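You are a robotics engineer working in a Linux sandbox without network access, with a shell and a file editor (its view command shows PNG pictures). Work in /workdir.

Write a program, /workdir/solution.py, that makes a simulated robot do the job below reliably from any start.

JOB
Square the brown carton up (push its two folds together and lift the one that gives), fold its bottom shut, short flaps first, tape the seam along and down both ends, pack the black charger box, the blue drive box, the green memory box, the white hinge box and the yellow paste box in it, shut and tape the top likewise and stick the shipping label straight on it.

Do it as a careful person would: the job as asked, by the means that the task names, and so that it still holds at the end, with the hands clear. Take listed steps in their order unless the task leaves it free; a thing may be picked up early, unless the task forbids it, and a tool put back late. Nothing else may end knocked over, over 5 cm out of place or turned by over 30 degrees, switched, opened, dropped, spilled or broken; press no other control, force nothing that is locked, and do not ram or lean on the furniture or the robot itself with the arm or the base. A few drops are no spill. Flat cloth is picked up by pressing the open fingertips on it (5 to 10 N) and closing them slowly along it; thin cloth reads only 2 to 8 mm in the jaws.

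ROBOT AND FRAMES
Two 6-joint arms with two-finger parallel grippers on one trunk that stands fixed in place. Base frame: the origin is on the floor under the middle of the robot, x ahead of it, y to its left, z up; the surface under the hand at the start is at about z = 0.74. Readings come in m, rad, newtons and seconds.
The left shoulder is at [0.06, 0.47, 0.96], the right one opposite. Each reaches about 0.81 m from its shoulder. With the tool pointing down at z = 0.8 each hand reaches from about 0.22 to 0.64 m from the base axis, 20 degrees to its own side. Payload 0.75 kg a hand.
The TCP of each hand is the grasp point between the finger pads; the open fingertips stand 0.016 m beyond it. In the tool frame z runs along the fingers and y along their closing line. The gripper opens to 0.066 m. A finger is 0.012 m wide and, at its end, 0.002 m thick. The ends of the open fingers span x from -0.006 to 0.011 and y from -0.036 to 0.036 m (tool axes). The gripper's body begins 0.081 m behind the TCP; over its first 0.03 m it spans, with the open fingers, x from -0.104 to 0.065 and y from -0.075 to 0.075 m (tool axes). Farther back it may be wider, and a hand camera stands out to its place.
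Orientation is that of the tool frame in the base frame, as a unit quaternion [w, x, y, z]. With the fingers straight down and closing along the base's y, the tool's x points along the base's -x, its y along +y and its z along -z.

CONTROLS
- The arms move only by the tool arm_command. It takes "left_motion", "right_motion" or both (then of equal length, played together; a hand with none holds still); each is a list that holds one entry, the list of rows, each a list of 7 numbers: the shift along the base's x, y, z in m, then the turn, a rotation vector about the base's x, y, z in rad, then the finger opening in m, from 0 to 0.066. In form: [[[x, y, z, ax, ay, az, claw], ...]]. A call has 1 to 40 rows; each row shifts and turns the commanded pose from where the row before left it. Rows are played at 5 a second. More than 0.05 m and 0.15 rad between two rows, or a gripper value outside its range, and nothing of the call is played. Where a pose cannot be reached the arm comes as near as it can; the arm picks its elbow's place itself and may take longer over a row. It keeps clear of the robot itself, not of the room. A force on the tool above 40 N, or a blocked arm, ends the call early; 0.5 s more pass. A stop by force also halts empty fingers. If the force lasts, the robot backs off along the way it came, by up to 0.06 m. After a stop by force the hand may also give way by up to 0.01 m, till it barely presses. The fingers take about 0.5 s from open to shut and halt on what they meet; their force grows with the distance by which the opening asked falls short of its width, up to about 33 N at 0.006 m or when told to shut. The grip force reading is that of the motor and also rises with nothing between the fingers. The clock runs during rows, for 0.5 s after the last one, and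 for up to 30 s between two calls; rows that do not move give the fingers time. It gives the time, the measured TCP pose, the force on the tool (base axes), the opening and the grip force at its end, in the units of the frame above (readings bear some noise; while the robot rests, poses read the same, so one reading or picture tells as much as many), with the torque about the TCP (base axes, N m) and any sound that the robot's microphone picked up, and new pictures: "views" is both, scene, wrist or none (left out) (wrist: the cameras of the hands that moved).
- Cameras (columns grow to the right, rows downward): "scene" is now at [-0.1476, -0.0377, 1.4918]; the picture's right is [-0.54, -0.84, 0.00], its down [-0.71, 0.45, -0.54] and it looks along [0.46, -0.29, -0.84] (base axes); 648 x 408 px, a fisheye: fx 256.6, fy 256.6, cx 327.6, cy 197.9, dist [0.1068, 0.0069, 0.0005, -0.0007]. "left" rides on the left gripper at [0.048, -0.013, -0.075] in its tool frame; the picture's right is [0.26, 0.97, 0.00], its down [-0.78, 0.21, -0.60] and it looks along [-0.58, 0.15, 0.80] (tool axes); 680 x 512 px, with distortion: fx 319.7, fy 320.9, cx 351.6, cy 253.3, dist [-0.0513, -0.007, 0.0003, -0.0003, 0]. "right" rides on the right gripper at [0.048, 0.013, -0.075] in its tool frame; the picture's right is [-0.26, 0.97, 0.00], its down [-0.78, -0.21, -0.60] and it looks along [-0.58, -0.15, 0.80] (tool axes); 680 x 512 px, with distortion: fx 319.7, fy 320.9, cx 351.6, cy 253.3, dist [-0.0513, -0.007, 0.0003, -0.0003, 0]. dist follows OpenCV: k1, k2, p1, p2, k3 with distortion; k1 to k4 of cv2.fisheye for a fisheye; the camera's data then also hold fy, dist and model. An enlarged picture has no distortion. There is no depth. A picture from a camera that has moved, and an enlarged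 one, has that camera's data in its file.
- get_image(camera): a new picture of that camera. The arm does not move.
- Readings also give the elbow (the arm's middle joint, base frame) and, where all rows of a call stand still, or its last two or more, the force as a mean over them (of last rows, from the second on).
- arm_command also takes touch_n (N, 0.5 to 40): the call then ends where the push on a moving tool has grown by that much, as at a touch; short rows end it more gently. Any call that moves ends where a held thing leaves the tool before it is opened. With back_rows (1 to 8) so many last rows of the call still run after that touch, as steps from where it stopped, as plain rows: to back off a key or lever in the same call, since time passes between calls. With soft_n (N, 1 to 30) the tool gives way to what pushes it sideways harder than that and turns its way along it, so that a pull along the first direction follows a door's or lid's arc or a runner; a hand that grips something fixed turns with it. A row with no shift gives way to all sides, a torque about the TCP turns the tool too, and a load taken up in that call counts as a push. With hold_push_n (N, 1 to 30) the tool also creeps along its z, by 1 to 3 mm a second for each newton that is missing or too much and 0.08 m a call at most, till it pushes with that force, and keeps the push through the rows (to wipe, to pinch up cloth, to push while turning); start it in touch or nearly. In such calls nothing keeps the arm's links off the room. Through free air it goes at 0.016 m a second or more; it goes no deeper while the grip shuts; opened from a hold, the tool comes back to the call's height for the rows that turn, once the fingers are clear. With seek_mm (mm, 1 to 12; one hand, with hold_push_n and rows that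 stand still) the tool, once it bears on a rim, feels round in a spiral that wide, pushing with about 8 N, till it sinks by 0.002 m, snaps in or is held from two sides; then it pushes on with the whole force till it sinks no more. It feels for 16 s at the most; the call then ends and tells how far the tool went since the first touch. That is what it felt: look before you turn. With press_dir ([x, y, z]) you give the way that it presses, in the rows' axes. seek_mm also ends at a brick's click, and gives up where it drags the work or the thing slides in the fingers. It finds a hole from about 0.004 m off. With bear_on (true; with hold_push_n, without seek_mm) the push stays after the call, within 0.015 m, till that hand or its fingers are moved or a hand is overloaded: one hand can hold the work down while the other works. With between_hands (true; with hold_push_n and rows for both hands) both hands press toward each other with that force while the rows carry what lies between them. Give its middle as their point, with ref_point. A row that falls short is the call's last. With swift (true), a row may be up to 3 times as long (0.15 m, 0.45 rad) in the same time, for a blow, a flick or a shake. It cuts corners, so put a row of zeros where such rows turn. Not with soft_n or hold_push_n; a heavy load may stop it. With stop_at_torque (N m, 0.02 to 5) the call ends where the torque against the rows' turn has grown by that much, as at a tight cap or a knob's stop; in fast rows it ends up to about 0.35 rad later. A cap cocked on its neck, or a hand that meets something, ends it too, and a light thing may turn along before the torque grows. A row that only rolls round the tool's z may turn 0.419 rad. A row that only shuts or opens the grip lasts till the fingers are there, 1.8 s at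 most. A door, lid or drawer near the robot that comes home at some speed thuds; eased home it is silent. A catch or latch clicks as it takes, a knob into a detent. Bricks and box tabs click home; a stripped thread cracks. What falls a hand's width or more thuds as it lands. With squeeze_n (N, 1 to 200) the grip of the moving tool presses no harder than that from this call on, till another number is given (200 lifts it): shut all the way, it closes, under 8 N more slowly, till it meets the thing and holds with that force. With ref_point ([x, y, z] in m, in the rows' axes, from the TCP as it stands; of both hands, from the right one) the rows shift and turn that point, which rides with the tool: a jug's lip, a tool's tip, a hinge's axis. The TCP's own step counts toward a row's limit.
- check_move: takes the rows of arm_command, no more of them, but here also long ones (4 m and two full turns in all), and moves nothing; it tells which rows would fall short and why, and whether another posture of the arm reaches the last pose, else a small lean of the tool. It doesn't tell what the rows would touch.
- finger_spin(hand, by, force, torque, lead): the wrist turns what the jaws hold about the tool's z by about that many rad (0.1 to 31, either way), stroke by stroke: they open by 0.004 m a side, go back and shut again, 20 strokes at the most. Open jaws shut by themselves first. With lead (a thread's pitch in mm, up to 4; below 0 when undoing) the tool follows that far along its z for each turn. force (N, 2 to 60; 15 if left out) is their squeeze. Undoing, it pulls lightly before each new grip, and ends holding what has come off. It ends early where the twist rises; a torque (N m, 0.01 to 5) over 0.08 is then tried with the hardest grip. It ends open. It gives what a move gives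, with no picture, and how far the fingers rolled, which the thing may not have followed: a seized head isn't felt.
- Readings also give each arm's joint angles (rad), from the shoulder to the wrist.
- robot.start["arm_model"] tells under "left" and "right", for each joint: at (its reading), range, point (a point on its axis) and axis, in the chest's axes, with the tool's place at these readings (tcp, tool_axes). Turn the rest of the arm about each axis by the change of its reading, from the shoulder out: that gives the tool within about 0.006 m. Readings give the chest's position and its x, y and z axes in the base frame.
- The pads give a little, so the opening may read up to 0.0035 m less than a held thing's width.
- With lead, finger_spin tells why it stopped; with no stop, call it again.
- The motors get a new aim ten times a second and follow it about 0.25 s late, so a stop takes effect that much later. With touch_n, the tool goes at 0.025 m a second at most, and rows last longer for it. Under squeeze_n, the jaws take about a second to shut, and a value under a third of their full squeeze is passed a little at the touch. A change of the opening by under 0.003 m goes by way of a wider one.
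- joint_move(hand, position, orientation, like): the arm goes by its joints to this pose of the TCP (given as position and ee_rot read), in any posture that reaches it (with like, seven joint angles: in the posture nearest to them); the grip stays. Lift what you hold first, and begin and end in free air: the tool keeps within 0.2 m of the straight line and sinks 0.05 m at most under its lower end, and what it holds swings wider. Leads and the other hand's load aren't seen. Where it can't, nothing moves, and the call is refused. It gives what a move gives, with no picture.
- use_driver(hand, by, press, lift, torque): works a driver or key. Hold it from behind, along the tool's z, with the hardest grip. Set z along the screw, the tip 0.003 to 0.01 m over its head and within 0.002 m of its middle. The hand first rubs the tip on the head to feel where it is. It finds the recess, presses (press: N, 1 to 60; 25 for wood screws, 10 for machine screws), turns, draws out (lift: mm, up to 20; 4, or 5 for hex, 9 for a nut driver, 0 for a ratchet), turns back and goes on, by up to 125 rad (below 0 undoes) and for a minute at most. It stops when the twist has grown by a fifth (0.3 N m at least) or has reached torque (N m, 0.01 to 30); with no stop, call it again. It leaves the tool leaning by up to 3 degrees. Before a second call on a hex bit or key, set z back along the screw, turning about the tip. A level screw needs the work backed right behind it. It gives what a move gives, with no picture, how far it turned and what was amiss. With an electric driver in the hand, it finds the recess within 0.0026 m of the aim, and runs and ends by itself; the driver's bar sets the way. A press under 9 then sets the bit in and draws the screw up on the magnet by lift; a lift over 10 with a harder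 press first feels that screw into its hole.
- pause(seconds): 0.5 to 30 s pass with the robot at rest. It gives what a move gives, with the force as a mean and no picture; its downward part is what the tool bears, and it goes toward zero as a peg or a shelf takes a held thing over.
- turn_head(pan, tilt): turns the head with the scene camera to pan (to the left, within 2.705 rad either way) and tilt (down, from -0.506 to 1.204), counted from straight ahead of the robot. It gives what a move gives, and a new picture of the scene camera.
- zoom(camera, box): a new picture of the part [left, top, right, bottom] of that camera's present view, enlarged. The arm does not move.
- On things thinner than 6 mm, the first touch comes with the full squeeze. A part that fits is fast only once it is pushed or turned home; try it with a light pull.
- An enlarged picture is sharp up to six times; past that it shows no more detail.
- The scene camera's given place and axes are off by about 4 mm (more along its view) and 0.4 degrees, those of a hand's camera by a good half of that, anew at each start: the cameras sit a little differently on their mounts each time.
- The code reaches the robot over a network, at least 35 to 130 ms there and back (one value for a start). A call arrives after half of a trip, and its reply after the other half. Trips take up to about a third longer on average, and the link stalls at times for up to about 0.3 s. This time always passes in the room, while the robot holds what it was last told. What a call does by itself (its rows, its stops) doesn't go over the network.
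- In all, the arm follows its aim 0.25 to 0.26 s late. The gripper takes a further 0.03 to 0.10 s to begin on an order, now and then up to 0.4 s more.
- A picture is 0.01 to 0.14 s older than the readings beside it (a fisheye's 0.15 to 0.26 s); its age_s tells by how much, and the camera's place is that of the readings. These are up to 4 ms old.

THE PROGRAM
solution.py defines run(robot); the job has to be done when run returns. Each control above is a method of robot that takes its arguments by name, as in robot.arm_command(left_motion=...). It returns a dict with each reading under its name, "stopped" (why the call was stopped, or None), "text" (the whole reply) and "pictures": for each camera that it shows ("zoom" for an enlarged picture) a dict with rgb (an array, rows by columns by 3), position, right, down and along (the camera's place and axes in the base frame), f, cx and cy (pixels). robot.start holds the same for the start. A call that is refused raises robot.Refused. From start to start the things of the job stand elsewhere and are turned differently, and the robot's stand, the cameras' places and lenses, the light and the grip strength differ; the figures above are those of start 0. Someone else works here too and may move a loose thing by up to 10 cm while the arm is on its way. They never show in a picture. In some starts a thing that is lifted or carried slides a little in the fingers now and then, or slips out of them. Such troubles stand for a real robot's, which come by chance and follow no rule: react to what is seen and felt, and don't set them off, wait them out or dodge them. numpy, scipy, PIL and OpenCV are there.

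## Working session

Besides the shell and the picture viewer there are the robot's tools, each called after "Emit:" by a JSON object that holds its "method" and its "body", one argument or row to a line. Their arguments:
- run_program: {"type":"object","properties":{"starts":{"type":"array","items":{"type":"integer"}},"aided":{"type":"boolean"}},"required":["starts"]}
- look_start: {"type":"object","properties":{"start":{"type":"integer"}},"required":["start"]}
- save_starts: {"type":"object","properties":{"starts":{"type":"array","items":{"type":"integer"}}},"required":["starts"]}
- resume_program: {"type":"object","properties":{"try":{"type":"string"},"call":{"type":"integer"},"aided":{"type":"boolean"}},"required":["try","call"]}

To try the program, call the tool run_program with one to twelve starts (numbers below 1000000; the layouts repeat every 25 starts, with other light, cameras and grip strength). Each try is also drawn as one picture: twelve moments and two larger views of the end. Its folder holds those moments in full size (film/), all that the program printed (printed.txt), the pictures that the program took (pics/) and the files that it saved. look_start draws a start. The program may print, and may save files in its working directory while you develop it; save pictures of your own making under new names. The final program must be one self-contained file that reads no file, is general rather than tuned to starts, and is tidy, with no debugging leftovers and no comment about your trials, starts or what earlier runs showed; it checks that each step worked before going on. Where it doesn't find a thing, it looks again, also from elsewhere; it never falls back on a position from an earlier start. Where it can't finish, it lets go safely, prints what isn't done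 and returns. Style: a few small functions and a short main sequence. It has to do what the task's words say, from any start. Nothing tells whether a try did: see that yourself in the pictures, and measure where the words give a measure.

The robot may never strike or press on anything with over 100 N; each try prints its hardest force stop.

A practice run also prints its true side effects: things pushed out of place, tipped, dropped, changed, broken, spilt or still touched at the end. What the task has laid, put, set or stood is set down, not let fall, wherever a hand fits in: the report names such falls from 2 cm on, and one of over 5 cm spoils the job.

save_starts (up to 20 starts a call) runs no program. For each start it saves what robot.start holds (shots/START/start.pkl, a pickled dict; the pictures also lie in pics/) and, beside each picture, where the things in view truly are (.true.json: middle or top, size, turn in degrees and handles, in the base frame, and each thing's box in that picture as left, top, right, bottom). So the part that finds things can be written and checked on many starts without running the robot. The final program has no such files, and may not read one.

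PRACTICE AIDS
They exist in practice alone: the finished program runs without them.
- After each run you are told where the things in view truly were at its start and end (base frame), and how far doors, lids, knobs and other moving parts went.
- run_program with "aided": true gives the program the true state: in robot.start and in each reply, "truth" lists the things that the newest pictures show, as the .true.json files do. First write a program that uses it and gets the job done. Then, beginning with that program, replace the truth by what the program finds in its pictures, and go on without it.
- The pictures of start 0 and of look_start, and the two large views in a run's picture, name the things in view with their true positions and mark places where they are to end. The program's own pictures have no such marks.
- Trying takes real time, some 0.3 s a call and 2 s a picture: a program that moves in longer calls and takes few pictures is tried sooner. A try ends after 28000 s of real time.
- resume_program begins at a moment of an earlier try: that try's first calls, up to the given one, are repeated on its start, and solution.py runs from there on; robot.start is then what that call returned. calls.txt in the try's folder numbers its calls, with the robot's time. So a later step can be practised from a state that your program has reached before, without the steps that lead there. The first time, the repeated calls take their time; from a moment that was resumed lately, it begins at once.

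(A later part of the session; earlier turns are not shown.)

```bash
cd /workdir; sed -n 108,175p src/20_robot.py; cat src/35_seeing.py
```

```text
        """The torque of the arm's own weight on each joint."""
        tool, points, axes = self.chain(joints)
        centres = [points[..., 1:3, :].mean(-2), points[..., 2:4, :].mean(-2), place(tool, -0.11 * Z)]
        return sum(-9.81 * mass * np.cross(axes, centre[..., None, :] - points)[..., 2] * (np.arange(6) <= last)
                   for mass, centre, last in zip(LINK_MASSES, centres, (1, 2, 5)))

    def twist(self, joints, errors):
        """How far each joint truly stands from its reading."""
        sag = (self.weight(joints) - [0, 6, 3, 0, 0, 0]) * [0, errors[6], errors[7], 0, 0, 0]
        return errors[:6] + sag + joints * [0, errors[8], 0, 0, 0, 0]

    def true_pose(self, joints, errors=None):
        errors = self.errors if errors is None else errors
        return self.chain(joints + self.twist(joints, errors), errors)[0]

    @property
    def pose(self):
        return self.true_pose(self.joints)

    def faces(self, point):
        """Whether the hand's camera is near a point and turned to it."""
        local = place(inverse(self.pose @ self.seat), point)
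        return np.linalg.norm(local) < min(0.45, local[2] / np.cos(42 * DEG))

    def camera_pose(self, view, errors):
        return self.true_pose(view.joints, errors) @ view.seat @ pose(errors[16:19], turn(errors[19:]))

    def posture(self, target, near):
        """The joint readings with which the tool truly is at the target, and how much reach is to spare."""
        actual, spare = self.solve(target, near + self.errors[:6], self.errors)
        return actual - self.twist(actual - self.errors[:6], self.errors), spare

    def follow(self, runs, onward):
        """The postures along runs of poses, for each way to begin them, and each one's least margin in rad."""
        first = wrap(self.posture(runs[:, 0], self.plan)[0])
        postures, margin = [first[None] if onward else np.array([first, wrap(flipped(first))])], np.inf
        for targets in runs.swapaxes(0, 1):
            joints, spare = self.posture(targets, postures[-1])
            inside = np.minimum(joints - self.limits[0], self.limits[1] - joints).min(-1)
            steady = 0.8 - np.abs(joints - postures[-1]).max(-1)
            bent = joints[..., 4] * np.sign(postures[0][..., 4]) - 0.1
            margin = np.minimum(margin, np.min([inside, 15 * spare - 0.05 + 0 * inside, steady, bent], axis=0))
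            postures.append(joints)
        return np.stack(postures[1:], -2), margin

    def outline(self, joints, opening):
        """Points along the links, on the gripper's body, and on the fingers and their load."""
        tool, points, _ = self.chain(joints + self.errors[:6], self.errors)
        links = np.concatenate([np.linspace(points[..., 1, :], points[..., 2, :], 6, axis=-2)[..., 2:, :],
                                np.linspace(points[..., 2, :], points[..., 3, :], 9, axis=-2)[..., 1:, :]], -2)
        finger = FINGER + opening / 2 * Y
        ends = place(tool, np.vstack([finger, finger * [1, -1, 1], self.carried]))
        return links.reshape(-1, 3), place(tool, GRIPPER).reshape(-1, 3), ends.reshape(-1, 3)

    def shades(self):
        """Sets of points that span what the fingers, the gripper's body and the links hide."""
        links, body, _ = self.outline(self.joints, self.width)
        fingers = [place(self.pose, (FINGER_SHADE + self.width / 2 * Y) * [1, side, 1]) for side in (1, -1)]
        return fingers + [body] + [block(link, 0.035) for link in links]

    def row(self, aim):
        """The next row toward an aim, allowing for calibration, sag, friction and the wanted push."""
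        joints, _ = self.posture(aim.pose, self.plan)
        self.trend = np.clip(self.trend + (joints - self.plan) / 0.002, -1, 1)
        tool, points, axes = self.chain(joints)
        torque = self.weight(joints)
        for force, point in ((-self.load[0] * Z, self.load[1]), (-aim.push, self.contact)):
            torque += (axes * np.cross(place(tool, point) - points, force)).sum(1)


# ---------------------------------------------------------------- seeing

# The least and the greatest tones of each colour.
TINTS = {"brown": ((-1.4, -0.14, -0.14), (0.9, 0.14, 0.2)), "red": ((-1.5, 0.35, -0.7), (1, 3, 0)),
         "blue": ((-1.5, -3, -3), (1, -0.3, -0.52)), "green": ((-1.5, -3, -0.12), (1, -0.35, 3)),
         "yellow": ((-1.2, -0.25, 0.3), (1, 0.12, 4)), "orange": ((-1.2, 0.08, 0.04), (0.8, 0.5, 1.5)),
         "white": ((0.0, -0.33, -0.42), (2, -0.08, -0.14)), "black": ((-5, -0.45, -0.55), (-0.08, -0.1, -0.17))}

Sighting = collections.namedtuple("Sighting", "score share frame")


def tinted(tones, low, high):
    """How surely tones lie between bounds."""
    inside = np.minimum(tones - np.float32(low), np.float32(high) - tones)
    return np.clip(np.minimum(np.minimum(inside[..., 0], inside[..., 1]), inside[..., 2]) / 0.06 + 0.5, 0, 1)


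class Look:
    """What a thing shows: the edges of its solids, each with the colour beside it (None: it only hides others)."""

    def __init__(self, parts, step, wanted=lambda pairs: pairs):
        self.solids = [solid for solid, _ in parts]
        edges = [(wanted(solid.edges(step)), TINTS[tint]) for solid, tint in parts if tint]
        self.edges = np.vstack([pairs for pairs, _ in edges])
        self.bounds = np.float32([bounds for pairs, bounds in edges for _ in pairs])
        self.stride = 0.012 / np.linalg.norm(self.edges[:, 0, :2], axis=1).max()

    def evidence(self, view, frame, frames, width):
        """For frames near the given one, how well each edge point in sight lies within a width of such an edge."""
        eye = place(inverse(frame), view.eye)
        seen = ~np.any([solid.hides(eye, self.edges[:, 0]) for solid in self.solids], axis=0)
        seen = np.flatnonzero(seen)[::1 + len(self.edges) // 200 * (len(frames) > 500)]
        edges, (low, high) = self.edges[seen], self.bounds[seen].swapaxes(0, 1)
        way = np.diff(view.pixels(place(frame, edges)), axis=1)[:, 0] + 1e-9
        reach = np.maximum(1.2, width * view.focal[0] / np.linalg.norm(edges[:, 0] - eye, axis=1))
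        across = unit(way)[:, ::-1] * [1, -1] * reach[:, None]
        pixels = view.pixels(place(frames, edges[:, 0]))
        one, other = view.tones_at(pixels + across), view.tones_at(pixels - across)
        contrast = np.linalg.norm(one - other, axis=-1)
        return np.maximum(tinted(one, low, high), tinted(other, low, high)) * contrast / (contrast + 0.12)

    def score(self, views, frame, frames, width):
        """What cannot be seen counts neither for nor against a frame."""
        return sum(np.nansum(self.evidence(view, frame, frames, width) - 0.2, axis=1) for view in views) / len(self.edges)

    def fit(self, views, frame, spread, leash=0.0, pivot=np.eye(4)):
        """The best frame within about a spread of shifts and turns, in its own axes or those of a pivot on it."""
        chance, spread = np.random.default_rng(0), np.array(spread, float)
        varied = lambda steps: frame @ pivot @ nudged(np.eye(4), steps * spread) @ inverse(pivot)
        middle, cover = np.zeros(6), np.eye(6)
        count = 60 * np.count_nonzero(spread)
        for width in np.geomspace(max(spread[:3].max() / 1.5, 0.0015), 0.0007, 3 + 2 * np.count_nonzero(spread)):
            steps = chance.multivariate_normal(middle, cover, count) * (spread > 0)
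            frames = varied(np.vstack([middle, steps]))
            scores = self.score(views, frames[0], frames[1:], width) - leash * (steps ** 2).sum(1)
            best = steps[np.argsort(-scores)[:count // 8]]
            middle, cover = best.mean(0), 0.3 * cover + np.cov(best.T)
        return self.judge(views, varied(middle))

    def judge(self, views, frame, width=0.0015):
        found = np.hstack([self.evidence(view, frame, frame[None], width)[0] for view in views])
        return Sighting(np.nansum(found - 0.2) / len(self.edges), np.nansum(found) / (np.isfinite(found).sum() + 10), frame)

    def search(self, views, spots, yaws, count=4):
        """Sightings of the likeliest few level frames, well apart, of those at these spots and turns."""
        yaws = np.arange(*yaws, self.stride)
        scores = np.array([self.score(views, level(*spots.mean(0), yaw), pose(spots, turn(yaw * Z)), 0.005) for yaw in yaws])
        for _ in range(count):
            k, best = np.unravel_index(scores.argmax(), scores.shape)
            yield self.settle(views, level(*spots[best], yaws[k]))
            scores[np.ix_(np.abs(yaws - yaws[k]) < 2.5 * self.stride, np.linalg.norm(spots - spots[best], axis=1) < 0.025)] = -1

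    def settle(self, views, frame):
        return self.fit(views, frame, [0.005, 0.005, 0, 0, 0, 0.6 * self.stride])


def tones_of(view, points):
    return view.tones_at(view.pixels(points)[None])[0]


def white_balance(rig, views):
    """Learn the tones of the table's wood in each camera."""
    table = lattice([0.25, -0.5, TABLE], [0.65, 0.25, TABLE], (20, 30, 1))
    for name, arm in (("head", None), *zip(HANDS, rig.arms)):
        tones = np.vstack([tones_of(view, table) for view in views if view.arm is arm])
        rig.balance[name] = np.median(tones[tinted(tones, (3.5, 0.08, 0.15), (5.5, 0.35, 0.5)) > 0.5], axis=0)
```

```bash
cd /workdir; cat src/40_things.py src/50_finding.py
```

```text
# ---------------------------------------------------------------- the things of the job

CARD, FLAP, AJAR = 0.0035, 0.091, 0.058
LENGTH, BREADTH, DEPTH = 0.24, 0.18, 0.101
BODY = np.array([BREADTH / 2 + CARD, LENGTH / 2 + CARD, DEPTH / 2])
FLAT = 88
BOXES = {"blue drive box": (0.105, 0.052, 0.022), "green memory box": (0.095, 0.042, 0.019),
         "black charger box": (0.1, 0.055, 0.036), "white hinge box": (0.085, 0.05, 0.028),
         "yellow paste box": (0.11, 0.032, 0.022)}
# The label's half size, the feeder's with the label's free end, and where on the feeder the label lies.
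LABEL, FEEDER, LABEL_SEAT = np.array([0.06, 0.0455, 0.0003]), np.array([0.071, 0.06, 0.0375]), np.array([-0.011, 0, 0.0375])
# The tape gun as it lies on its side, x from handle to roller: the middles and sizes of its parts.
ROLLER, ROLLER_RADIUS = np.array([0.141, -0.0495, 0.027]), 0.0128
ROLL, ROLL_RADIUS = np.array([0.039, 0.009, 0.027]), 0.054
HANDLE, HANDLE_HALF = np.array([-0.088, -0.016, 0.027]), np.array([0.065, 0.01, 0.016])
GUN_WEIGHT = 4.5
GUN_OUTLINE = np.vstack([ring(middle + side * 0.027 * Z, radius, count) for side in (-1, 1) for middle, radius, count in
                         ((ROLL, ROLL_RADIUS, 12), (ROLLER, ROLLER_RADIUS, 6))]
                        + [lattice(HANDLE - HANDLE_HALF, HANDLE + HANDLE_HALF, (5, 2, 2))])


def new_box(name):
    half = np.array(BOXES[name]) / 2
    return Solid(pose((TABLE + half[2]) * Z), half, Look([(Solid(pose(), half), name.split()[0])], 0.01))


def new_feeder():
    parts = [(Solid(pose(LABEL_SEAT), LABEL), "white"), (Solid(pose([0.016, 0, -0.001]), [0.054, 0.059, 0.036]), "black")]
    return Solid(pose((TABLE + FEEDER[2]) * Z), FEEDER, Look(parts, 0.014))


@dataclasses.dataclass
class Carton:
    """The carton: the frame under its middle (y along it, to the left), how often it has been tumbled, how high its upper
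    flaps stand, by how many degrees its end walls lean to the right while it lies, and whether its inside counts as room."""

    frame: np.ndarray
    tumbles: int = 0
    flaps: float = FLAP
    lean: float = 0.0
    short_flaps_in: bool = False
    hollow: bool = False

    def but(self, **changes):
        return dataclasses.replace(self, **changes)

    @property
    def middle(self):
        """The level frame at its middle; the first tumble brings the bottom up, the third the top."""
        return shifted(self.frame, (BODY[0], BODY[2] + FLAP, BODY[0], BODY[2] + CARD)[self.tumbles] * Z)

    @property
    def body(self):
        """The frame at its middle, with z toward its bottom."""
        return self.middle @ pose(0 * Z, turn((self.tumbles - 1) * np.pi / 2 * Y))

    @property
    def lid(self):
        """The level frame between the hinges of the upper long flaps."""
        return shifted(self.middle, BODY[2] * Z)

    @property
    def ends(self):
        """How far the bottom flaps and the top flaps stand out."""
        return ((FLAP, FLAP), (self.flaps, FLAP), (CARD, FLAP), (CARD, self.flaps))[self.tumbles]

    @property
    def sway(self):
        """How far the leaning end walls take the upper wall from its place, in the body's frame."""
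        return BREADTH * (heading(-self.lean * DEG) - X)

    @property
    def solid(self):
        bottom, top = self.ends
        return Solid(self.body @ pose((self.sway + (bottom - top) * Z) / 2), BODY + (self.sway * [1, -1, 1] + (bottom + top) * Z) / 2)

    @property
    def corners(self):
        return self.solid.corners

    @property
    def hinges(self):
        """The middles of the four folds between its walls, in the body's frame."""
        return np.array([[-BREADTH / 2, side * LENGTH / 2, 0] + upper * (BREADTH * X + self.sway)
                         for upper, side in ((0, 1), (0, -1), (1, -1), (1, 1))])

    @property
    def skin(self):
        """Points all over its walls and standing flaps, in the body's frame."""
        rim = np.linspace(self.hinges, np.roll(self.hinges, -1, 0), 8).reshape(-1, 1, 3)
        return (rim + np.linspace(-BODY[2] - self.ends[1], BODY[2] + self.ends[0], 8)[:, None] * Z).reshape(-1, 3)

    def wall(self, number):
        """A wall in the carton's frame, with its x outward; the odd ones are the end walls."""
        begin, end = self.hinges[[number, (number + 1) % 4]]
        frame = inverse(self.frame) @ self.body @ level(*(begin + end) / 2, bearing(end - begin) - np.pi / 2)
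        return Solid(frame @ pose(CARD / 2 * X), [CARD / 2, np.linalg.norm(end - begin) / 2 + CARD / 2, DEPTH / 2 - number % 2 * CARD])

    def flap(self, number, way, fold):
        """A wall's bottom flap (way 1) or top flap (way -1), folded by an angle."""
        wall = self.wall(number)
        hinge = wall.frame @ pose([-CARD / 2, 0, way * wall.half[2]], turn(-way * fold * Y))
        return Solid(hinge @ pose([CARD / 2, 0, way * FLAP / 2]), [CARD / 2, wall.half[1] - 0.006, FLAP / 2])

    @property
    def look(self):
        """Walls and flaps; flaps that stand ajar only hide."""
        parts = [(self.wall(number), "brown") for number in range(4)]
        for number, (way, out) in itertools.product(range(4), zip((1, -1), self.ends)):
            out = CARD if number % 2 and self.short_flaps_in and way == 2 - self.tumbles else out
            parts.append((self.flap(number, way, np.arccos((out - CARD) / (FLAP - CARD))), None if CARD < out < FLAP else "brown"))
        return Look(parts, 0.022)

    def distance(self, points):
        if self.hollow:
            local = place(inverse(self.lid), points)
            sideways = (np.abs(local[..., :2]) - BODY[:2] + CARD).max(-1)
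            return np.hypot(sideways, np.maximum(local[..., 2] - FLAP + 0.025, 0))
        return self.solid.distance(points)


class Gun:
    """The tape gun where it lies."""

    look = Look([(Disc(ROLL + 0.024 * Z, 0.0355), "red"), (Disc(ROLL + 0.024 * Z, ROLL_RADIUS), "orange"),
                 (Disc(ROLLER + 0.027 * Z, 0.0122), "black"), (Solid(pose(HANDLE), HANDLE_HALF - 0.001), "red")], 0.013)
    frame, home, returned = pose(TABLE * Z), pose(), True

    @property
    def at_home(self):
        astray = gap(self.home, self.frame)
        return np.linalg.norm(astray[:3]) < 0.025 and abs(astray[5]) < 22 * DEG

    @property
    def corners(self):
        return place(self.frame, GUN_OUTLINE)

    def distance(self, points):
        local = place(inverse(self.frame), points)
        rounds = [np.maximum(np.linalg.norm((local - middle)[..., :2], axis=-1) - radius, local[..., 2] - 0.06)
                  for middle, radius in ((ROLL, ROLL_RADIUS), (ROLLER - [0.015, -0.008, 0], 0.03))]
        return np.min(rounds + [Solid(pose(HANDLE), HANDLE_HALF).distance(local)], axis=0)


class Clutter:
    """Whatever else stands on the table, from a map of its heights on every sixth point of the table's grid."""

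    def __init__(self, heights):
        self.cell = 6 * GRAIN
        free = heights[..., None] <= np.arange(50) * self.cell
        self.room = (ndimage.distance_transform_edt(free) - 0.5).astype(np.float32) * self.cell

    def distance(self, points):
        cells = np.moveaxis((points - TABLE_GRID[0, 0]) / self.cell, -1, 0)
        return ndimage.map_coordinates(self.room, cells, order=1, mode="nearest")


# ---------------------------------------------------------------- finding things

def spots_round(middle, reach):
    """Points on a fine grid in a level disc."""
    spots = lattice(middle - [reach, reach, 0], middle + [reach, reach, 0], [int(reach / 0.0035)] * 2 + [1])
    return spots[np.linalg.norm(spots - middle, axis=1) < reach]


def sure(seen):
    return seen.share > 0.3 and seen.score > 0.04


def bare_table(view):
    """Where the panorama shows wood or card, shiny patches included, and where it shows something else."""
    brown = tinted(view.tones, *TINTS["brown"]) > 0.5
    smooth = np.linalg.norm(np.gradient(view.tones, axis=(0, 1)), axis=(0, 3)) < 0.04
    patches, count = ndimage.label(smooth)
    wood = brown | smooth & (ndimage.mean(brown, patches, np.arange(count + 1)) > 0.6)[patches]
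    other = ndimage.binary_opening(~wood & np.isfinite(view.tones[..., 0]), np.ones((7, 7)))
    other = ndimage.binary_fill_holes(np.pad(other, ((0, 1), (0, 0)), constant_values=True))[:-1]
    return wood & ~other, other


def stands_free(view, box, frame):
    """How much bare table shows round a box."""
    rim = place(frame, lattice(-box.half - [0.012, 0.012, 0], box.half + [0.012, 0.012, 0], (12, 8, 1)))
    bare = tinted(tones_of(view, rim[~Solid(frame, box.half + 0.004).hides(view.eye, rim)]), *TINTS["brown"])
    return np.nansum(bare) / (np.isfinite(bare).sum() + 1)


def scan_for(rig, view, name, thing, tint, mark, middle, reach, yaw):
    """Find a thing in the panorama, at those spots round a middle that have its colour at a mark."""
    spots, wood = spots_round(np.r_[middle[:2], thing.frame[2, 3]], reach), bare_table(view)[0]
    near = lambda found, size: view.sample(spots[None] + mark, cv2.blur(np.float32(found), (int(size / GRAIN),) * 2))[0]
    likely = (near(tinted(view.tones, *TINTS[tint]) > 0.5, 0.06) > 0.08) & (near(wood, 0.12) > 0.15)
    worth = lambda seen: seen.score * (stands_free(view, thing, seen.frame) ** 2 if name in BOXES else 1)
    best = max(thing.look.search([view], spots[likely], (-yaw, yaw), 10 if name in BOXES else 4) if likely.any() else [], key=worth, default=None)
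    note("scan", name, best and best.score, best and best.share)
    thing.frame, rig.world[name] = best.frame if best else shifted(thing.frame, middle * [1, 1, 0]), thing
    return bool(best) and sure(best)


def map_clutter(rig, view):
    """Note the table's edges, the wall on its right, and all on it that is neither bare wood nor a thing of the job.

    What hides the table to its far end is a board that leans back; all else is low."""
    wood, other, grid = (part[::6, ::6] for part in (*bare_table(view), TABLE_GRID))
    right = np.argmax(wood[:45].mean(0) > 0.25)
    front = np.argmax(wood[:, right:90].mean(1) > 0.15)
    other[:front + 2], other[:, :right + 4] = False, False
    behind = np.logical_and.accumulate(~wood[::-1])[::-1]
    rig.zone = np.array([grid[front, right, :2], [0.75, 0.6]])
    rig.world["clutter"] = Clutter(np.maximum(0.035 * other, 6 * GRAIN * np.tan(62 * DEG) * np.cumsum(behind & other, 0)))
    rig.world["wall"] = Solid(pose([0.5, grid[0, right, 1] - 0.61, 1]), [1, 0.5, 1])


def scan(rig):
    """Find the flat carton, and round it all else that the job needs."""
    view, carton = rig.panorama(), Carton(pose(TABLE * Z), lean=FLAT)
    doubtful = [] if scan_for(rig, view, "carton", carton, "brown", 0 * Z, np.array([0.41, -0.15, 0]), 0.24, 0.7) else ["carton"]
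    middle = carton.frame[:3, 3]
    wanted = [("label feeder", new_feeder(), "white", LABEL_SEAT, middle + 0.2 * Y, 0.35, 1.1),
              ("tape gun", Gun(), "red", ROLL + 0.024 * Z, middle - 0.4 * Y, 0.25, 0.9)]
    wanted += [(name, new_box(name), name.split()[0], BOXES[name][2] / 2 * Z, middle, 0.47, np.pi / 2)
               for name in sorted(BOXES, key=lambda name: name.startswith(("black", "white")))]
    for name, thing, *hints in wanted:
        doubtful += [] if scan_for(rig, view, name, thing, *hints) else [name]
        view.hide(thing.corners)
    map_clutter(rig, view)
    for name in doubtful:
        locate(rig, name)


def screened(rig, view, thing):
    """A picture with those things of the job blanked out that stand nearer to its camera than this one."""
    distance = lambda thing: np.linalg.norm((thing.corners.mean(0) - view.eye)[:2])
    for name in ("carton", "label feeder", "tape gun", *BOXES):
        other = rig.world.get(name, thing)
        if distance(other) < distance(thing) and view.shows(other.corners, -900).all():
            view.hide(other.corners)
    return view


def plan_lookout(rig, arm, point, swings):
    """The hand's camera looks at a point from a way off."""
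    def run(swing, tilt, distance):
        toward = heading(bearing(point - arm.shoulder) + swing * DEG)
        axes = slanted(tilt, toward, np.cross(Z, toward))
        return [pose(point - axes @ place(arm.seat, [0, -0.15 * distance, distance]), axes)]

    return rig.plan(arm, run, OPEN, swing=swings, tilt=(-10, 10, -25, 25), distance=(0.26, 0.32, 0.38))


def glance(rig, plan):
    """A picture from where a plan begins; the arm then goes back."""
    before = plan.arm.plan, plan.arm.opening
    rig.enter(plan)
    view = rig.look(plan.arm)
    rig.travel(plan.arm, *before)
    return view


def outlooks(rig, thing, hands):
    """More and more pictures of a thing: of these hands, of the head and other hands, and then from elsewhere."""
    middle, corners = thing.corners.mean(0), thing.corners
    views = [screened(rig, rig.look(arm), thing) for arm in hands if arm.faces(middle)]
    if views:
        yield views
    views += [screened(rig, rig.look(arm), thing) for arm in rig.arms if arm not in hands and arm.faces(middle)]
    views += [screened(rig, rig.survey(np.vstack([corners, block(middle, [0.14, 0.14, 0])])), thing)]
    yield views
    for swings, arm in itertools.product(((0, 25, -25), (60, 45), (-60, -45)), rig.arms):
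        plan = plan_lookout(rig, arm, middle, swings)
        if sound([plan]) and not len(arm.carried) and not arm.push.any():
            views.append(screened(rig, glance(rig, plan), thing))
            yield views


def sight(views, thing, swing):
    """The best sighting of a thing where it was, or else round about and turned by up to a swing."""
    look, yaw = thing.look, bearing(thing.frame[:3, 0])
    best = look.settle(views, thing.frame)
    if best.share > 0.45:
        return best
    return max(best, *look.search(views, spots_round(thing.frame[:3, 3], 0.13), (yaw - swing, yaw + swing)), key=lambda seen: seen.score)


def locate(rig, name, hands=()):
    """Look for a thing, note where it is, and give the change of its frame."""
    thing = rig.world[name]
    for views in outlooks(rig, thing, hands):
        best = sight(views, thing, np.pi / 2 if name in BOXES else 0.6)
        witness(rig, name, best, views)
        if sure(best):
            change, thing.frame = best.frame @ inverse(thing.frame), best.frame
            return change
    raise Failed(f"the {name} is not to be seen")


def lose(rig, arm, name, thing, hold):
    """Note that a thing, which the hand had at this pose in the thing's frame, lies on the table under it."""
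    held = arm.pose @ inverse(hold)
    thing.frame = level(*held[:2, 3], thing.frame[2, 3], bearing(held[:3, 0]))
    rig.world[name] = thing
    arm.carry()


def approach(rig, name, plans, close=True):
    """Bring the hands to a thing and look at it again, with their own cameras first if close; fit the plans to where it is."""
    corners = rig.world[name].corners
    rig.enter(*plans)
    change = locate(rig, name, [plan.arm for plan in plans] * close)
    if np.linalg.norm(place(change, corners) - corners, axis=1).max() > 0.015:
        raise Failed(f"the {name} is no longer where it was")
    return [displaced(plan, change) for plan in plans]


def find_carton(rig, expected, former):
    """Note whether the carton is as expected, or else as it was before."""
    views = [screened(rig, rig.survey(np.vstack([expected.corners, former.corners])), expected)]
    seen = expected.look.settle(views, expected.frame)
    rig.world["carton"] = expected
    witness(rig, "carton", seen, views)
    if seen.share < 0.45:
        sightings = [(sight(views, carton, 0.6), carton) for carton in (expected, former)]
        seen, rig.world["carton"] = max(sightings, key=lambda pair: pair[0].share)
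    rig.world["carton"].frame = seen.frame
    if not sure(seen):
        locate(rig, "carton")
    return rig.world["carton"] is expected


def find_lean(rig, carton):
    """Note whether the lying carton stands square, leans or is flat, and where it is."""
    views = [screened(rig, rig.survey(np.vstack([carton.but(lean=lean).corners for lean in (-30, FLAT)])), carton)]

    def leaning(lean):
        shape = carton.but(lean=lean)
        shape.frame = shape.look.fit(views, carton.frame, [0.005, 0.016, 0, 0, 0, 0.05]).frame
        return sight(views, shape, 0.3), lean

    best = leaning(0)
    if best[0].share < 0.45:
        best = max(best, *map(leaning, (20, 40, 60, FLAT)), key=lambda pair: pair[0].score)
    carton.frame, carton.lean = best[0].frame, best[1]
    witness(rig, "carton", best[0], views)


def find_folds(rig, carton, numbers):
    """By how many degrees the upper flaps of these walls are folded."""
    way, views = 2 - carton.tumbles, [rig.survey(carton.but(flaps=FLAP).corners)]
    long_fold = np.arccos((carton.flaps - CARD) / (FLAP - CARD))

    def share(number, fold):
        flap = carton.flap(number, way, fold * DEG)
        others = [carton.wall(k) for k in range(4)] + [carton.flap(k, way, long_fold) for k in (0, 2) if k != number]
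        off_hinge = lambda pairs: pairs[way * place(inverse(flap.frame), pairs[:, 0])[:, 2] > -0.025]
        return Look([(flap, "brown")] + [(other, None) for other in others], 0.008, off_hinge).judge(views, carton.frame, 0.003).share

    folds = [max(range(0, 101, 5), key=functools.partial(share, number)) for number in numbers]
    note("folds", folds, angles(rig))
    return folds


def find_hold(rig):
    """Note how the gun sits in the hand: it can turn between the pads, and hardly shift."""
    arm = rig.right
    gun, pads = arm.pose @ inverse(GUN_HOLD), pose(GUN_HOLD[:3, 3])
    views = [rig.survey(block(place(gun, ROLL), 0.11))]
    views[0].blind = rig.left.shades()
    turns = gun @ pads @ pose(0 * Z, turn(np.outer(np.arange(-35, 9) * DEG, Y))) @ inverse(pads)
    rough = turns[Gun.look.score(views, gun, turns, 0.005).argmax()]
    best = Gun.look.fit(views, rough, [0.0015, 0.001, 0.002, 2.5 * DEG, 2 * DEG, 2.5 * DEG], 0.002, pads)
    witness(rig, "held gun", best, views)
    if sure(best):
        take_hold(arm, inverse(best.frame) @ arm.pose)
```

```bash
cd /workdir; cat src/65_pack.py src/90_main.py
```

```text
# ---------------------------------------------------------------- moving and packing the boxes

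# The gripper fits between the long flaps only if it leans toward its small camera.
LEAN = 20
FLOOR = TABLE + 2 * CARD
STACK = {"black charger box": 0.0, "white hinge box": 0.036, "yellow paste box": 0.064}
ENDS = {"blue drive box": -1, "green memory box": 1}


def box_grasp(box, tilt):
    """The tool's pose in a box's frame, with the fingers on its long sides."""
    return fingertips([0.005, 0, max(0.005, 2 * box.half[2] - 0.026) - box.half[2]], slanted(tilt, X, Y))


def jaws_for(box):
    return min(OPEN, 2 * box.half[1] + 0.02)


def inside_zone(rig, points):
    """How far points lie within the stretch of table that the job's things took up at first."""
    return np.minimum(points[..., :2] - rig.zone[0], rig.zone[1] - points[..., :2]).min(-1)


def free_places(rig, box, wanted, count=8):
    """Some free places on the table for a box's middle, well apart and the nearest first, of those that are wanted."""
    places = lattice([0.2, -0.6, box.half[2] + TABLE], [0.73, 0.5, 0], (36, 74, 1))
    places = places[wanted(places) & (inside_zone(rig, places) > 0.03)]
    places = places[rig.room(places, ["table"]) > box.half[1] + 0.02]
    places, found = places[np.argsort(np.linalg.norm(places - box.middle, axis=1))], []
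    while len(places) and len(found) < count:
        found.append(places[0])
        places = places[np.linalg.norm(places - places[0], axis=1) > 0.04]
    return found


def slides_free(rig, box, goal):
    """Whether a box keeps off all else as it slides straight to a goal."""
    rim = lattice(-box.half * [1, 1, 0], box.half * [1, 1, 0], (5, 3, 1))
    room = rig.room(place(between(box.frame, goal, 16), rim), ["table"]).min(1)
    return room[-1] > 0.009 and room.min() > min(0.009, room[0] - 0.002)


def plan_pick(rig, arm, box, tilts):
    def run(tilt, end):
        grasp = box.frame @ level(0, 0, 0, end) @ box_grasp(box, tilt)
        return [shifted(grasp, 0.075 * Z), grasp, shifted(grasp, 0.075 * Z)]

    return rig.plan(arm, run, jaws_for(box), touch=("table",), tilt=tilts, end=(0, np.pi))


def plan_inside(rig, arm, carton, opening, poses):
    """A run inside the open carton, given for a hand that points away from the robot, or the same turned about."""
    def run(way):
        return [carton.frame @ level(0, 0, 0, way) @ target for target in poses(np.cos(way))]

    with rig.supposing({"carton": carton.but(hollow=True)}):
        return rig.plan(arm, run, opening, touch=("table", "carton"), way=(0, np.pi))


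def plan_stow(rig, arm, carton, name, box):
    def poses(sign):
        low = pose([0.011, 0.02 * sign * ENDS.get(name, 0), FLOOR - TABLE + STACK.get(name, 0) + box.half[2]]) @ box_grasp(box, LEAN)
        high = shifted(low, [0.003, -low[1, 3] / 2, 0.245 - low[2, 3]])
        return [high, shifted(low, [0, 0, 0.02]), low, high]

    return plan_inside(rig, arm, carton, jaws_for(box), poses)


def drags(rig, box, wanted):
    """Steps (plans, the box afterward) that drag a box to a wanted place; the tight ones come last."""
    tight = []
    worth_while = lambda places: wanted(places) & (np.linalg.norm(places - box.middle, axis=1) > 0.015)
    for spot, arm in itertools.product(free_places(rig, box, worth_while), rig.arms):
        moved = Solid(pose(spot, box.frame[:3, :3]), box.half, box.look)
        if max(reach(arm, spot), reach(arm, box.middle)) < 0.8 and slides_free(rig, box, moved.frame):
            near_end = np.sign((arm.shoulder - box.middle) @ box.frame[:3, 0]) * X
            points = [inset * near_end + box.half[2] * Z for inset in (0, 0.01, 0.025)]
            plan = plan_drag(rig, arm, between(box.frame, moved.frame, 2), points, 2 * box.half[1] - 0.016)
            if sound([plan]):
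                yield [plan], moved
            elif sound([plan], 0.05):
                tight.append(([plan], moved))
    yield from tight


def carries(rig, box, wanted, facing):
    """Steps that carry a box to a wanted place, and leave it pointing at a shoulder or half way between both."""
    for arm in rig.arms:
        for tilt in (LEAN, 8, 40) * bool(reach(arm, box.middle) < 0.73):
            take = plan_pick(rig, arm, box, (tilt,))
            for spot in free_places(rig, box, lambda places: wanted(places) & (reach(arm, places) < 0.68)) * sound([take]):
                for origin in (facing.shoulder, (facing.shoulder + arm.shoulder) / 2, arm.shoulder):
                    moved = Solid(level(*spot, bearing(spot - origin)), box.half, box.look)
                    if rig.room(moved.corners, ["table"]).min() > 0.012:
                        put = plan_pick(rig, arm, moved, (tilt,))
                        if sound([put]):
                            yield [take, put], moved


def side_steps(rig, box):
    """Drags to anywhere near."""
    for shortest in (0.02, 0.04, 0.08):
        yield from drags(rig, box, lambda places: np.linalg.norm(places - box.middle, axis=1) > shortest)


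def move_aside(rig, name, points):
    """Take a box out of the way of these points, or to where that can be done."""
    locate(rig, name)
    box = rig.world[name]
    low = spatial.cKDTree(points[points[:, 2] < TABLE + 2 * box.half[2] + 0.02, :2])

    def last_steps(box):
        for margin, farthest in ((box.half[0] + 0.015, 0.66), (box.half[1] + 0.015, 0.74)):
            wanted = lambda places: ((low.query(places[:, :2])[0] > margin)
                                     & (np.minimum(*(reach(arm, places) for arm in rig.arms)) < farthest))
            steps = itertools.chain(drags(rig, box, wanted), *(carries(rig, box, wanted, arm) for arm in rig.arms[::-1]))
            yield from (step for step in steps if step[1].distance(points).min() > 0.01)

    with rig.supposing({name: None}):
        last_but_one = (step for step in itertools.islice(side_steps(rig, box), 5) if any(last_steps(step[1])))
        step = next(itertools.chain(last_steps(box), last_but_one), None)
    note("aside", name, step and step[1].middle)
    if step:
        take_step(rig, name, *step)


def make_room(rig, options, plans_for):
    """The first option with room for its plans; if there is none, the boxes are taken out of the way of one."""
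    boxes = [name for name in BOXES if name in rig.world]
    score, option = best_option(options, plans_for, 60 if boxes else 300)
    if score < 0.2 and boxes:
        with rig.supposing(dict.fromkeys(boxes)):
            hope, wish = best_option(options, plans_for, 300)
            points = np.vstack([plan.points for plan in plans_for(wish)]) if hope > score + 0.05 else None
        if points is not None:
            for name in boxes * 3:
                if rig.world[name].distance(points).min() < 0.007:
                    persist(rig, move_aside, name, points)
            score, option = best_option([wish] + options, plans_for)
    note("room", score)
    if option is None:
        raise Failed("the arms have no room to work")
    return option


def next_step(rig, carton, name):
    """The first step of the shortest way to get a box into the carton."""
    box = rig.world[name]
    with rig.supposing({name: None}):
        stows = [plan for plan in (plan_stow(rig, arm, carton, name, box) for arm in rig.arms[::-1]) if sound([plan])]

        def last_steps(box):
            for stow in stows:
                if reach(stow.arm, box.middle) < 0.67:
                    take = plan_pick(rig, stow.arm, box, (LEAN,))
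                    if sound([take]):
                        yield [take, stow], None

        def within(arm, distance):
            return lambda places: (reach(arm, places) < distance) & (carton.distance(places) > 0.08)

        def last_but_one(box):
            for stow in stows:
                for step in itertools.chain(drags(rig, box, within(stow.arm, 0.6)), drags(rig, box, within(stow.arm, 0.555)),
                                            carries(rig, box, within(stow.arm, 0.62), stow.arm)):
                    if any(last_steps(step[1])):
                        yield step

        def steps_nearer(box):
            for distance, arm in itertools.product((0.55, 0.58, 0.61, 0.64, 0.67, 0.7), rig.arms[::-1] * bool(stows)):
                if distance < min(reach(each, box.middle) for each in rig.arms) - 0.015:
                    yield from drags(rig, box, within(arm, distance))

        def earlier_steps():
            tried, ways = [box.middle], [(None, box)]
            for first, there in itertools.islice(ways, 12):
                for step in itertools.chain(itertools.islice(steps_nearer(there), 8), side_steps(rig, there)):
                    if np.linalg.norm(tried - step[1].middle, axis=1).min() > 0.012:
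                        if any(last_but_one(step[1])):
                            yield first or step
                        tried.append(step[1].middle)
                        ways.append((first or step, step[1]))

        return next(itertools.chain(last_steps(box), last_but_one(box), earlier_steps(), steps_nearer(box)), None)


def set_down(rig, box, plan):
    """A box that touches down early, or slips out on its last way down, is where it belongs."""
    arm = plan.arm
    rig.enter(plan)
    if not arm.holds:
        raise Slipped("a box has slipped out")
    try:
        if len(plan.run) > 3:
            rig.play([plan], np.s_[1:-2], speed=0.1, rest=0)
        rig.play([plan], np.s_[-2:-1], speed=0.06, rest=2, gently=True)
    except Failed:
        if arm.holds and arm.pose[2, 3] > plan.run[-2].pose[2, 3] + 0.015:
            rig.move({arm: plan.run[:1]}, speed=0.1)
            raise
    arm.carry()
    rig.grip(arm, min(OPEN, 2 * box.half[1] + 0.011))


def carry_box(rig, name, take, put):
    """Pick a box up and set it down; after trouble it is put back, unless it has slipped out."""
    arm, box = take.arm, rig.world[name]
    rig.play([take], np.s_[1:2], speed=0.1, rest=2, gently=True)
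    rig.grip(arm, 2 * box.half[1] - 0.008)
    if abs(arm.width - 2 * box.half[1] + 0.002) > 0.0045:
        raise Failed(f"the {name} is not between the fingers")
    hold = inverse(box.frame) @ arm.goal
    arm.carry(place(inverse(arm.goal), box.corners), arm.goal[2, :3], 1.0)
    del rig.world[name]
    try:
        rig.play([take], np.s_[2:], speed=0.1)
        set_down(rig, box, put)
    except Failed:
        if arm.holds:
            set_down(rig, box, take)
        lose(rig, arm, name, box, hold)
        raise


def take_step(rig, name, plans, moved):
    """Drag or carry a box to where it is to be moved, or else into the carton."""
    (first,) = approach(rig, name, plans[:1])
    if len(plans) == 1:
        drag(rig, [first])
    else:
        carry_box(rig, name, first, plans[1])
    if moved:
        rig.world[name] = moved
    if len(plans) > 1:
        rig.play(plans[1:], np.s_[-1:], speed=0.12)
    if moved:
        locate(rig, name, [first.arm])
        park(rig, first.arm)
    else:
        snap(rig, "stowed", arm=first.arm)


def pack_box(rig, carton, name):
    for _ in range(8):
        if name not in rig.world or carton.distance(rig.world[name].middle) < -0.01:
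            rig.world.pop(name, None)
            return
        park(rig, *rig.arms)
        locate(rig, "carton")
        locate(rig, name)
        step = next_step(rig, carton, name)
        if step is None:
            break
        take_step(rig, name, *step)
    raise Failed(f"the {name} cannot be got hold of")


def plan_push(rig, arm, carton, name):
    """One finger pushes a box on to its end wall, out of the way of the short flap."""
    def poses(sign):
        def at(along, up, roll=0):
            side = sign * ENDS[name]
            return fingertips([0.016, side * along, FLOOR - TABLE + up], turn(side * roll * DEG * X) @ slanted(LEAN, X, Y))

        last = LENGTH / 2 - BOXES[name][1] - OPEN / 2 - 0.003
        return [at(-0.01, 0.22), at(-0.02, 0.035), at(-0.02, 0.005), at(0, 0.005), at(last, 0.005, 9), at(0, 0.01), at(0, 0.22)]

    return plan_inside(rig, arm, carton, 0.0, poses)


def push_to_end(rig, carton, name):
    arms = sorted(rig.arms[::-1], key=lambda arm: -np.abs(arm.plan - PARKED).max().round(1))
    plan = plan_push(rig, arms[0], carton, name)
    if not sound([plan]):
        park(rig, arms[0])
        plan = max(plan, plan_push(rig, arms[1], carton, name), key=lambda plan: plan.score)
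    rig.enter(plan)
    rig.play([plan], np.s_[1:2], speed=0.12, rest=0)
    rig.move({plan.arm: [plan.run[2], plan.run[3]._replace(opening=0.02), plan.run[4]._replace(opening=OPEN)]}, speed=0.035, rest=3)
    rig.play([plan], np.s_[5:], speed=0.12)


def plan_packing(rig, carton):
    """The right hand can work all over the open carton's floor, and the carton can be slid on afterward."""
    for name in ENDS:
        yield plan_stow(rig, rig.right, carton, name, new_box(name))
    with rig.supposing(dict.fromkeys(BOXES)):
        plans = list(plan_clasp(rig, carton, carton.frame, 0))
    yield from plans


# ---------------------------------------------------------------- the job

def work_spots():
    """Where the right arm can take the tape gun along the seam: the carton lies about on a circle round its shoulder."""
    return spots_near(level(0.4, -0.22, TABLE, 33 * DEG), (0.08, 0.12, 12 * DEG), (9, 9, 3))


def turn_bottom_up(rig, carton):
    move_carton(rig, carton, 1, work_spots(), plan_closing)


def lay_down(rig, carton):
    move_carton(rig, carton, 2, spots_near(level(0.4, -0.22, TABLE, 10 * DEG), (0.08, 0.12, 20 * DEG), (9, 9, 5)), plan_tumble)


def stand_up(rig, carton):
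    spots = spots_near(level(0.4, -0.26, TABLE, 0), (0.1, 0.14, 0), (11, 13, 1))
    move_carton(rig, carton, 3, sorted(spots, key=lambda spot: reach(rig.right, spot[:3, 3])), plan_packing)


def slide_to_work(rig, carton):
    move_carton(rig, carton, 3, work_spots(), plan_closing)


def back_off(rig):
    """Stop pressing and lift the hands; draw the empty ones back and park them."""
    busy = [arm for arm in rig.arms if np.abs(arm.joints - PARKED).max() > 0.2]
    for arm in busy:
        rig.sync(arm)
    for arm in busy:
        if len(arm.carried):
            rig.move({arm: [shifted(arm.goal, 0.1 * Z)]}, speed=0.08)
        else:
            rig.grip(arm, min(OPEN, max(arm.width, arm.opening) + 0.012))
            rig.move({arm: [shifted(arm.goal @ pose(-0.03 * Z), 0.03 * Z)]}, speed=0.08)
    park(rig, *(arm for arm in busy if not len(arm.carried)))


def persist(rig, step, *arguments, tries=4):
    """Do a step, and after trouble back off and try it again."""
    for left in reversed(range(tries)):
        try:
            return step(rig, *arguments)
        except Failed as trouble:
            note("TROUBLE", trouble)
            if not left:
                raise
            with contextlib.suppress(Failed):
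                back_off(rig)


def steps():
    """The job's steps in order: what each does, and how."""
    def shutting(side):
        return [(f"fold the {side} short flaps", fold_short_flaps), (f"fold the {side} long flaps", fold_long_flaps),
                (f"tape the {side}", tape_seam)]

    packing = [(what, functools.partial(step, name=name)) for name in BOXES for what, step in
               [(f"pack the {name}", pack_box), (f"push the {name} to its end", push_to_end)][:1 + (name in ENDS)]]
    return [("square the carton up", square_up), ("turn it bottom up", turn_bottom_up), *shutting("bottom"),
            ("lay it down", lay_down), ("stand it up", stand_up), *packing, ("slide it out", slide_to_work),
            *shutting("top"), ("stick the label on", stick_label), ("rub the label on", rub_label)]
```

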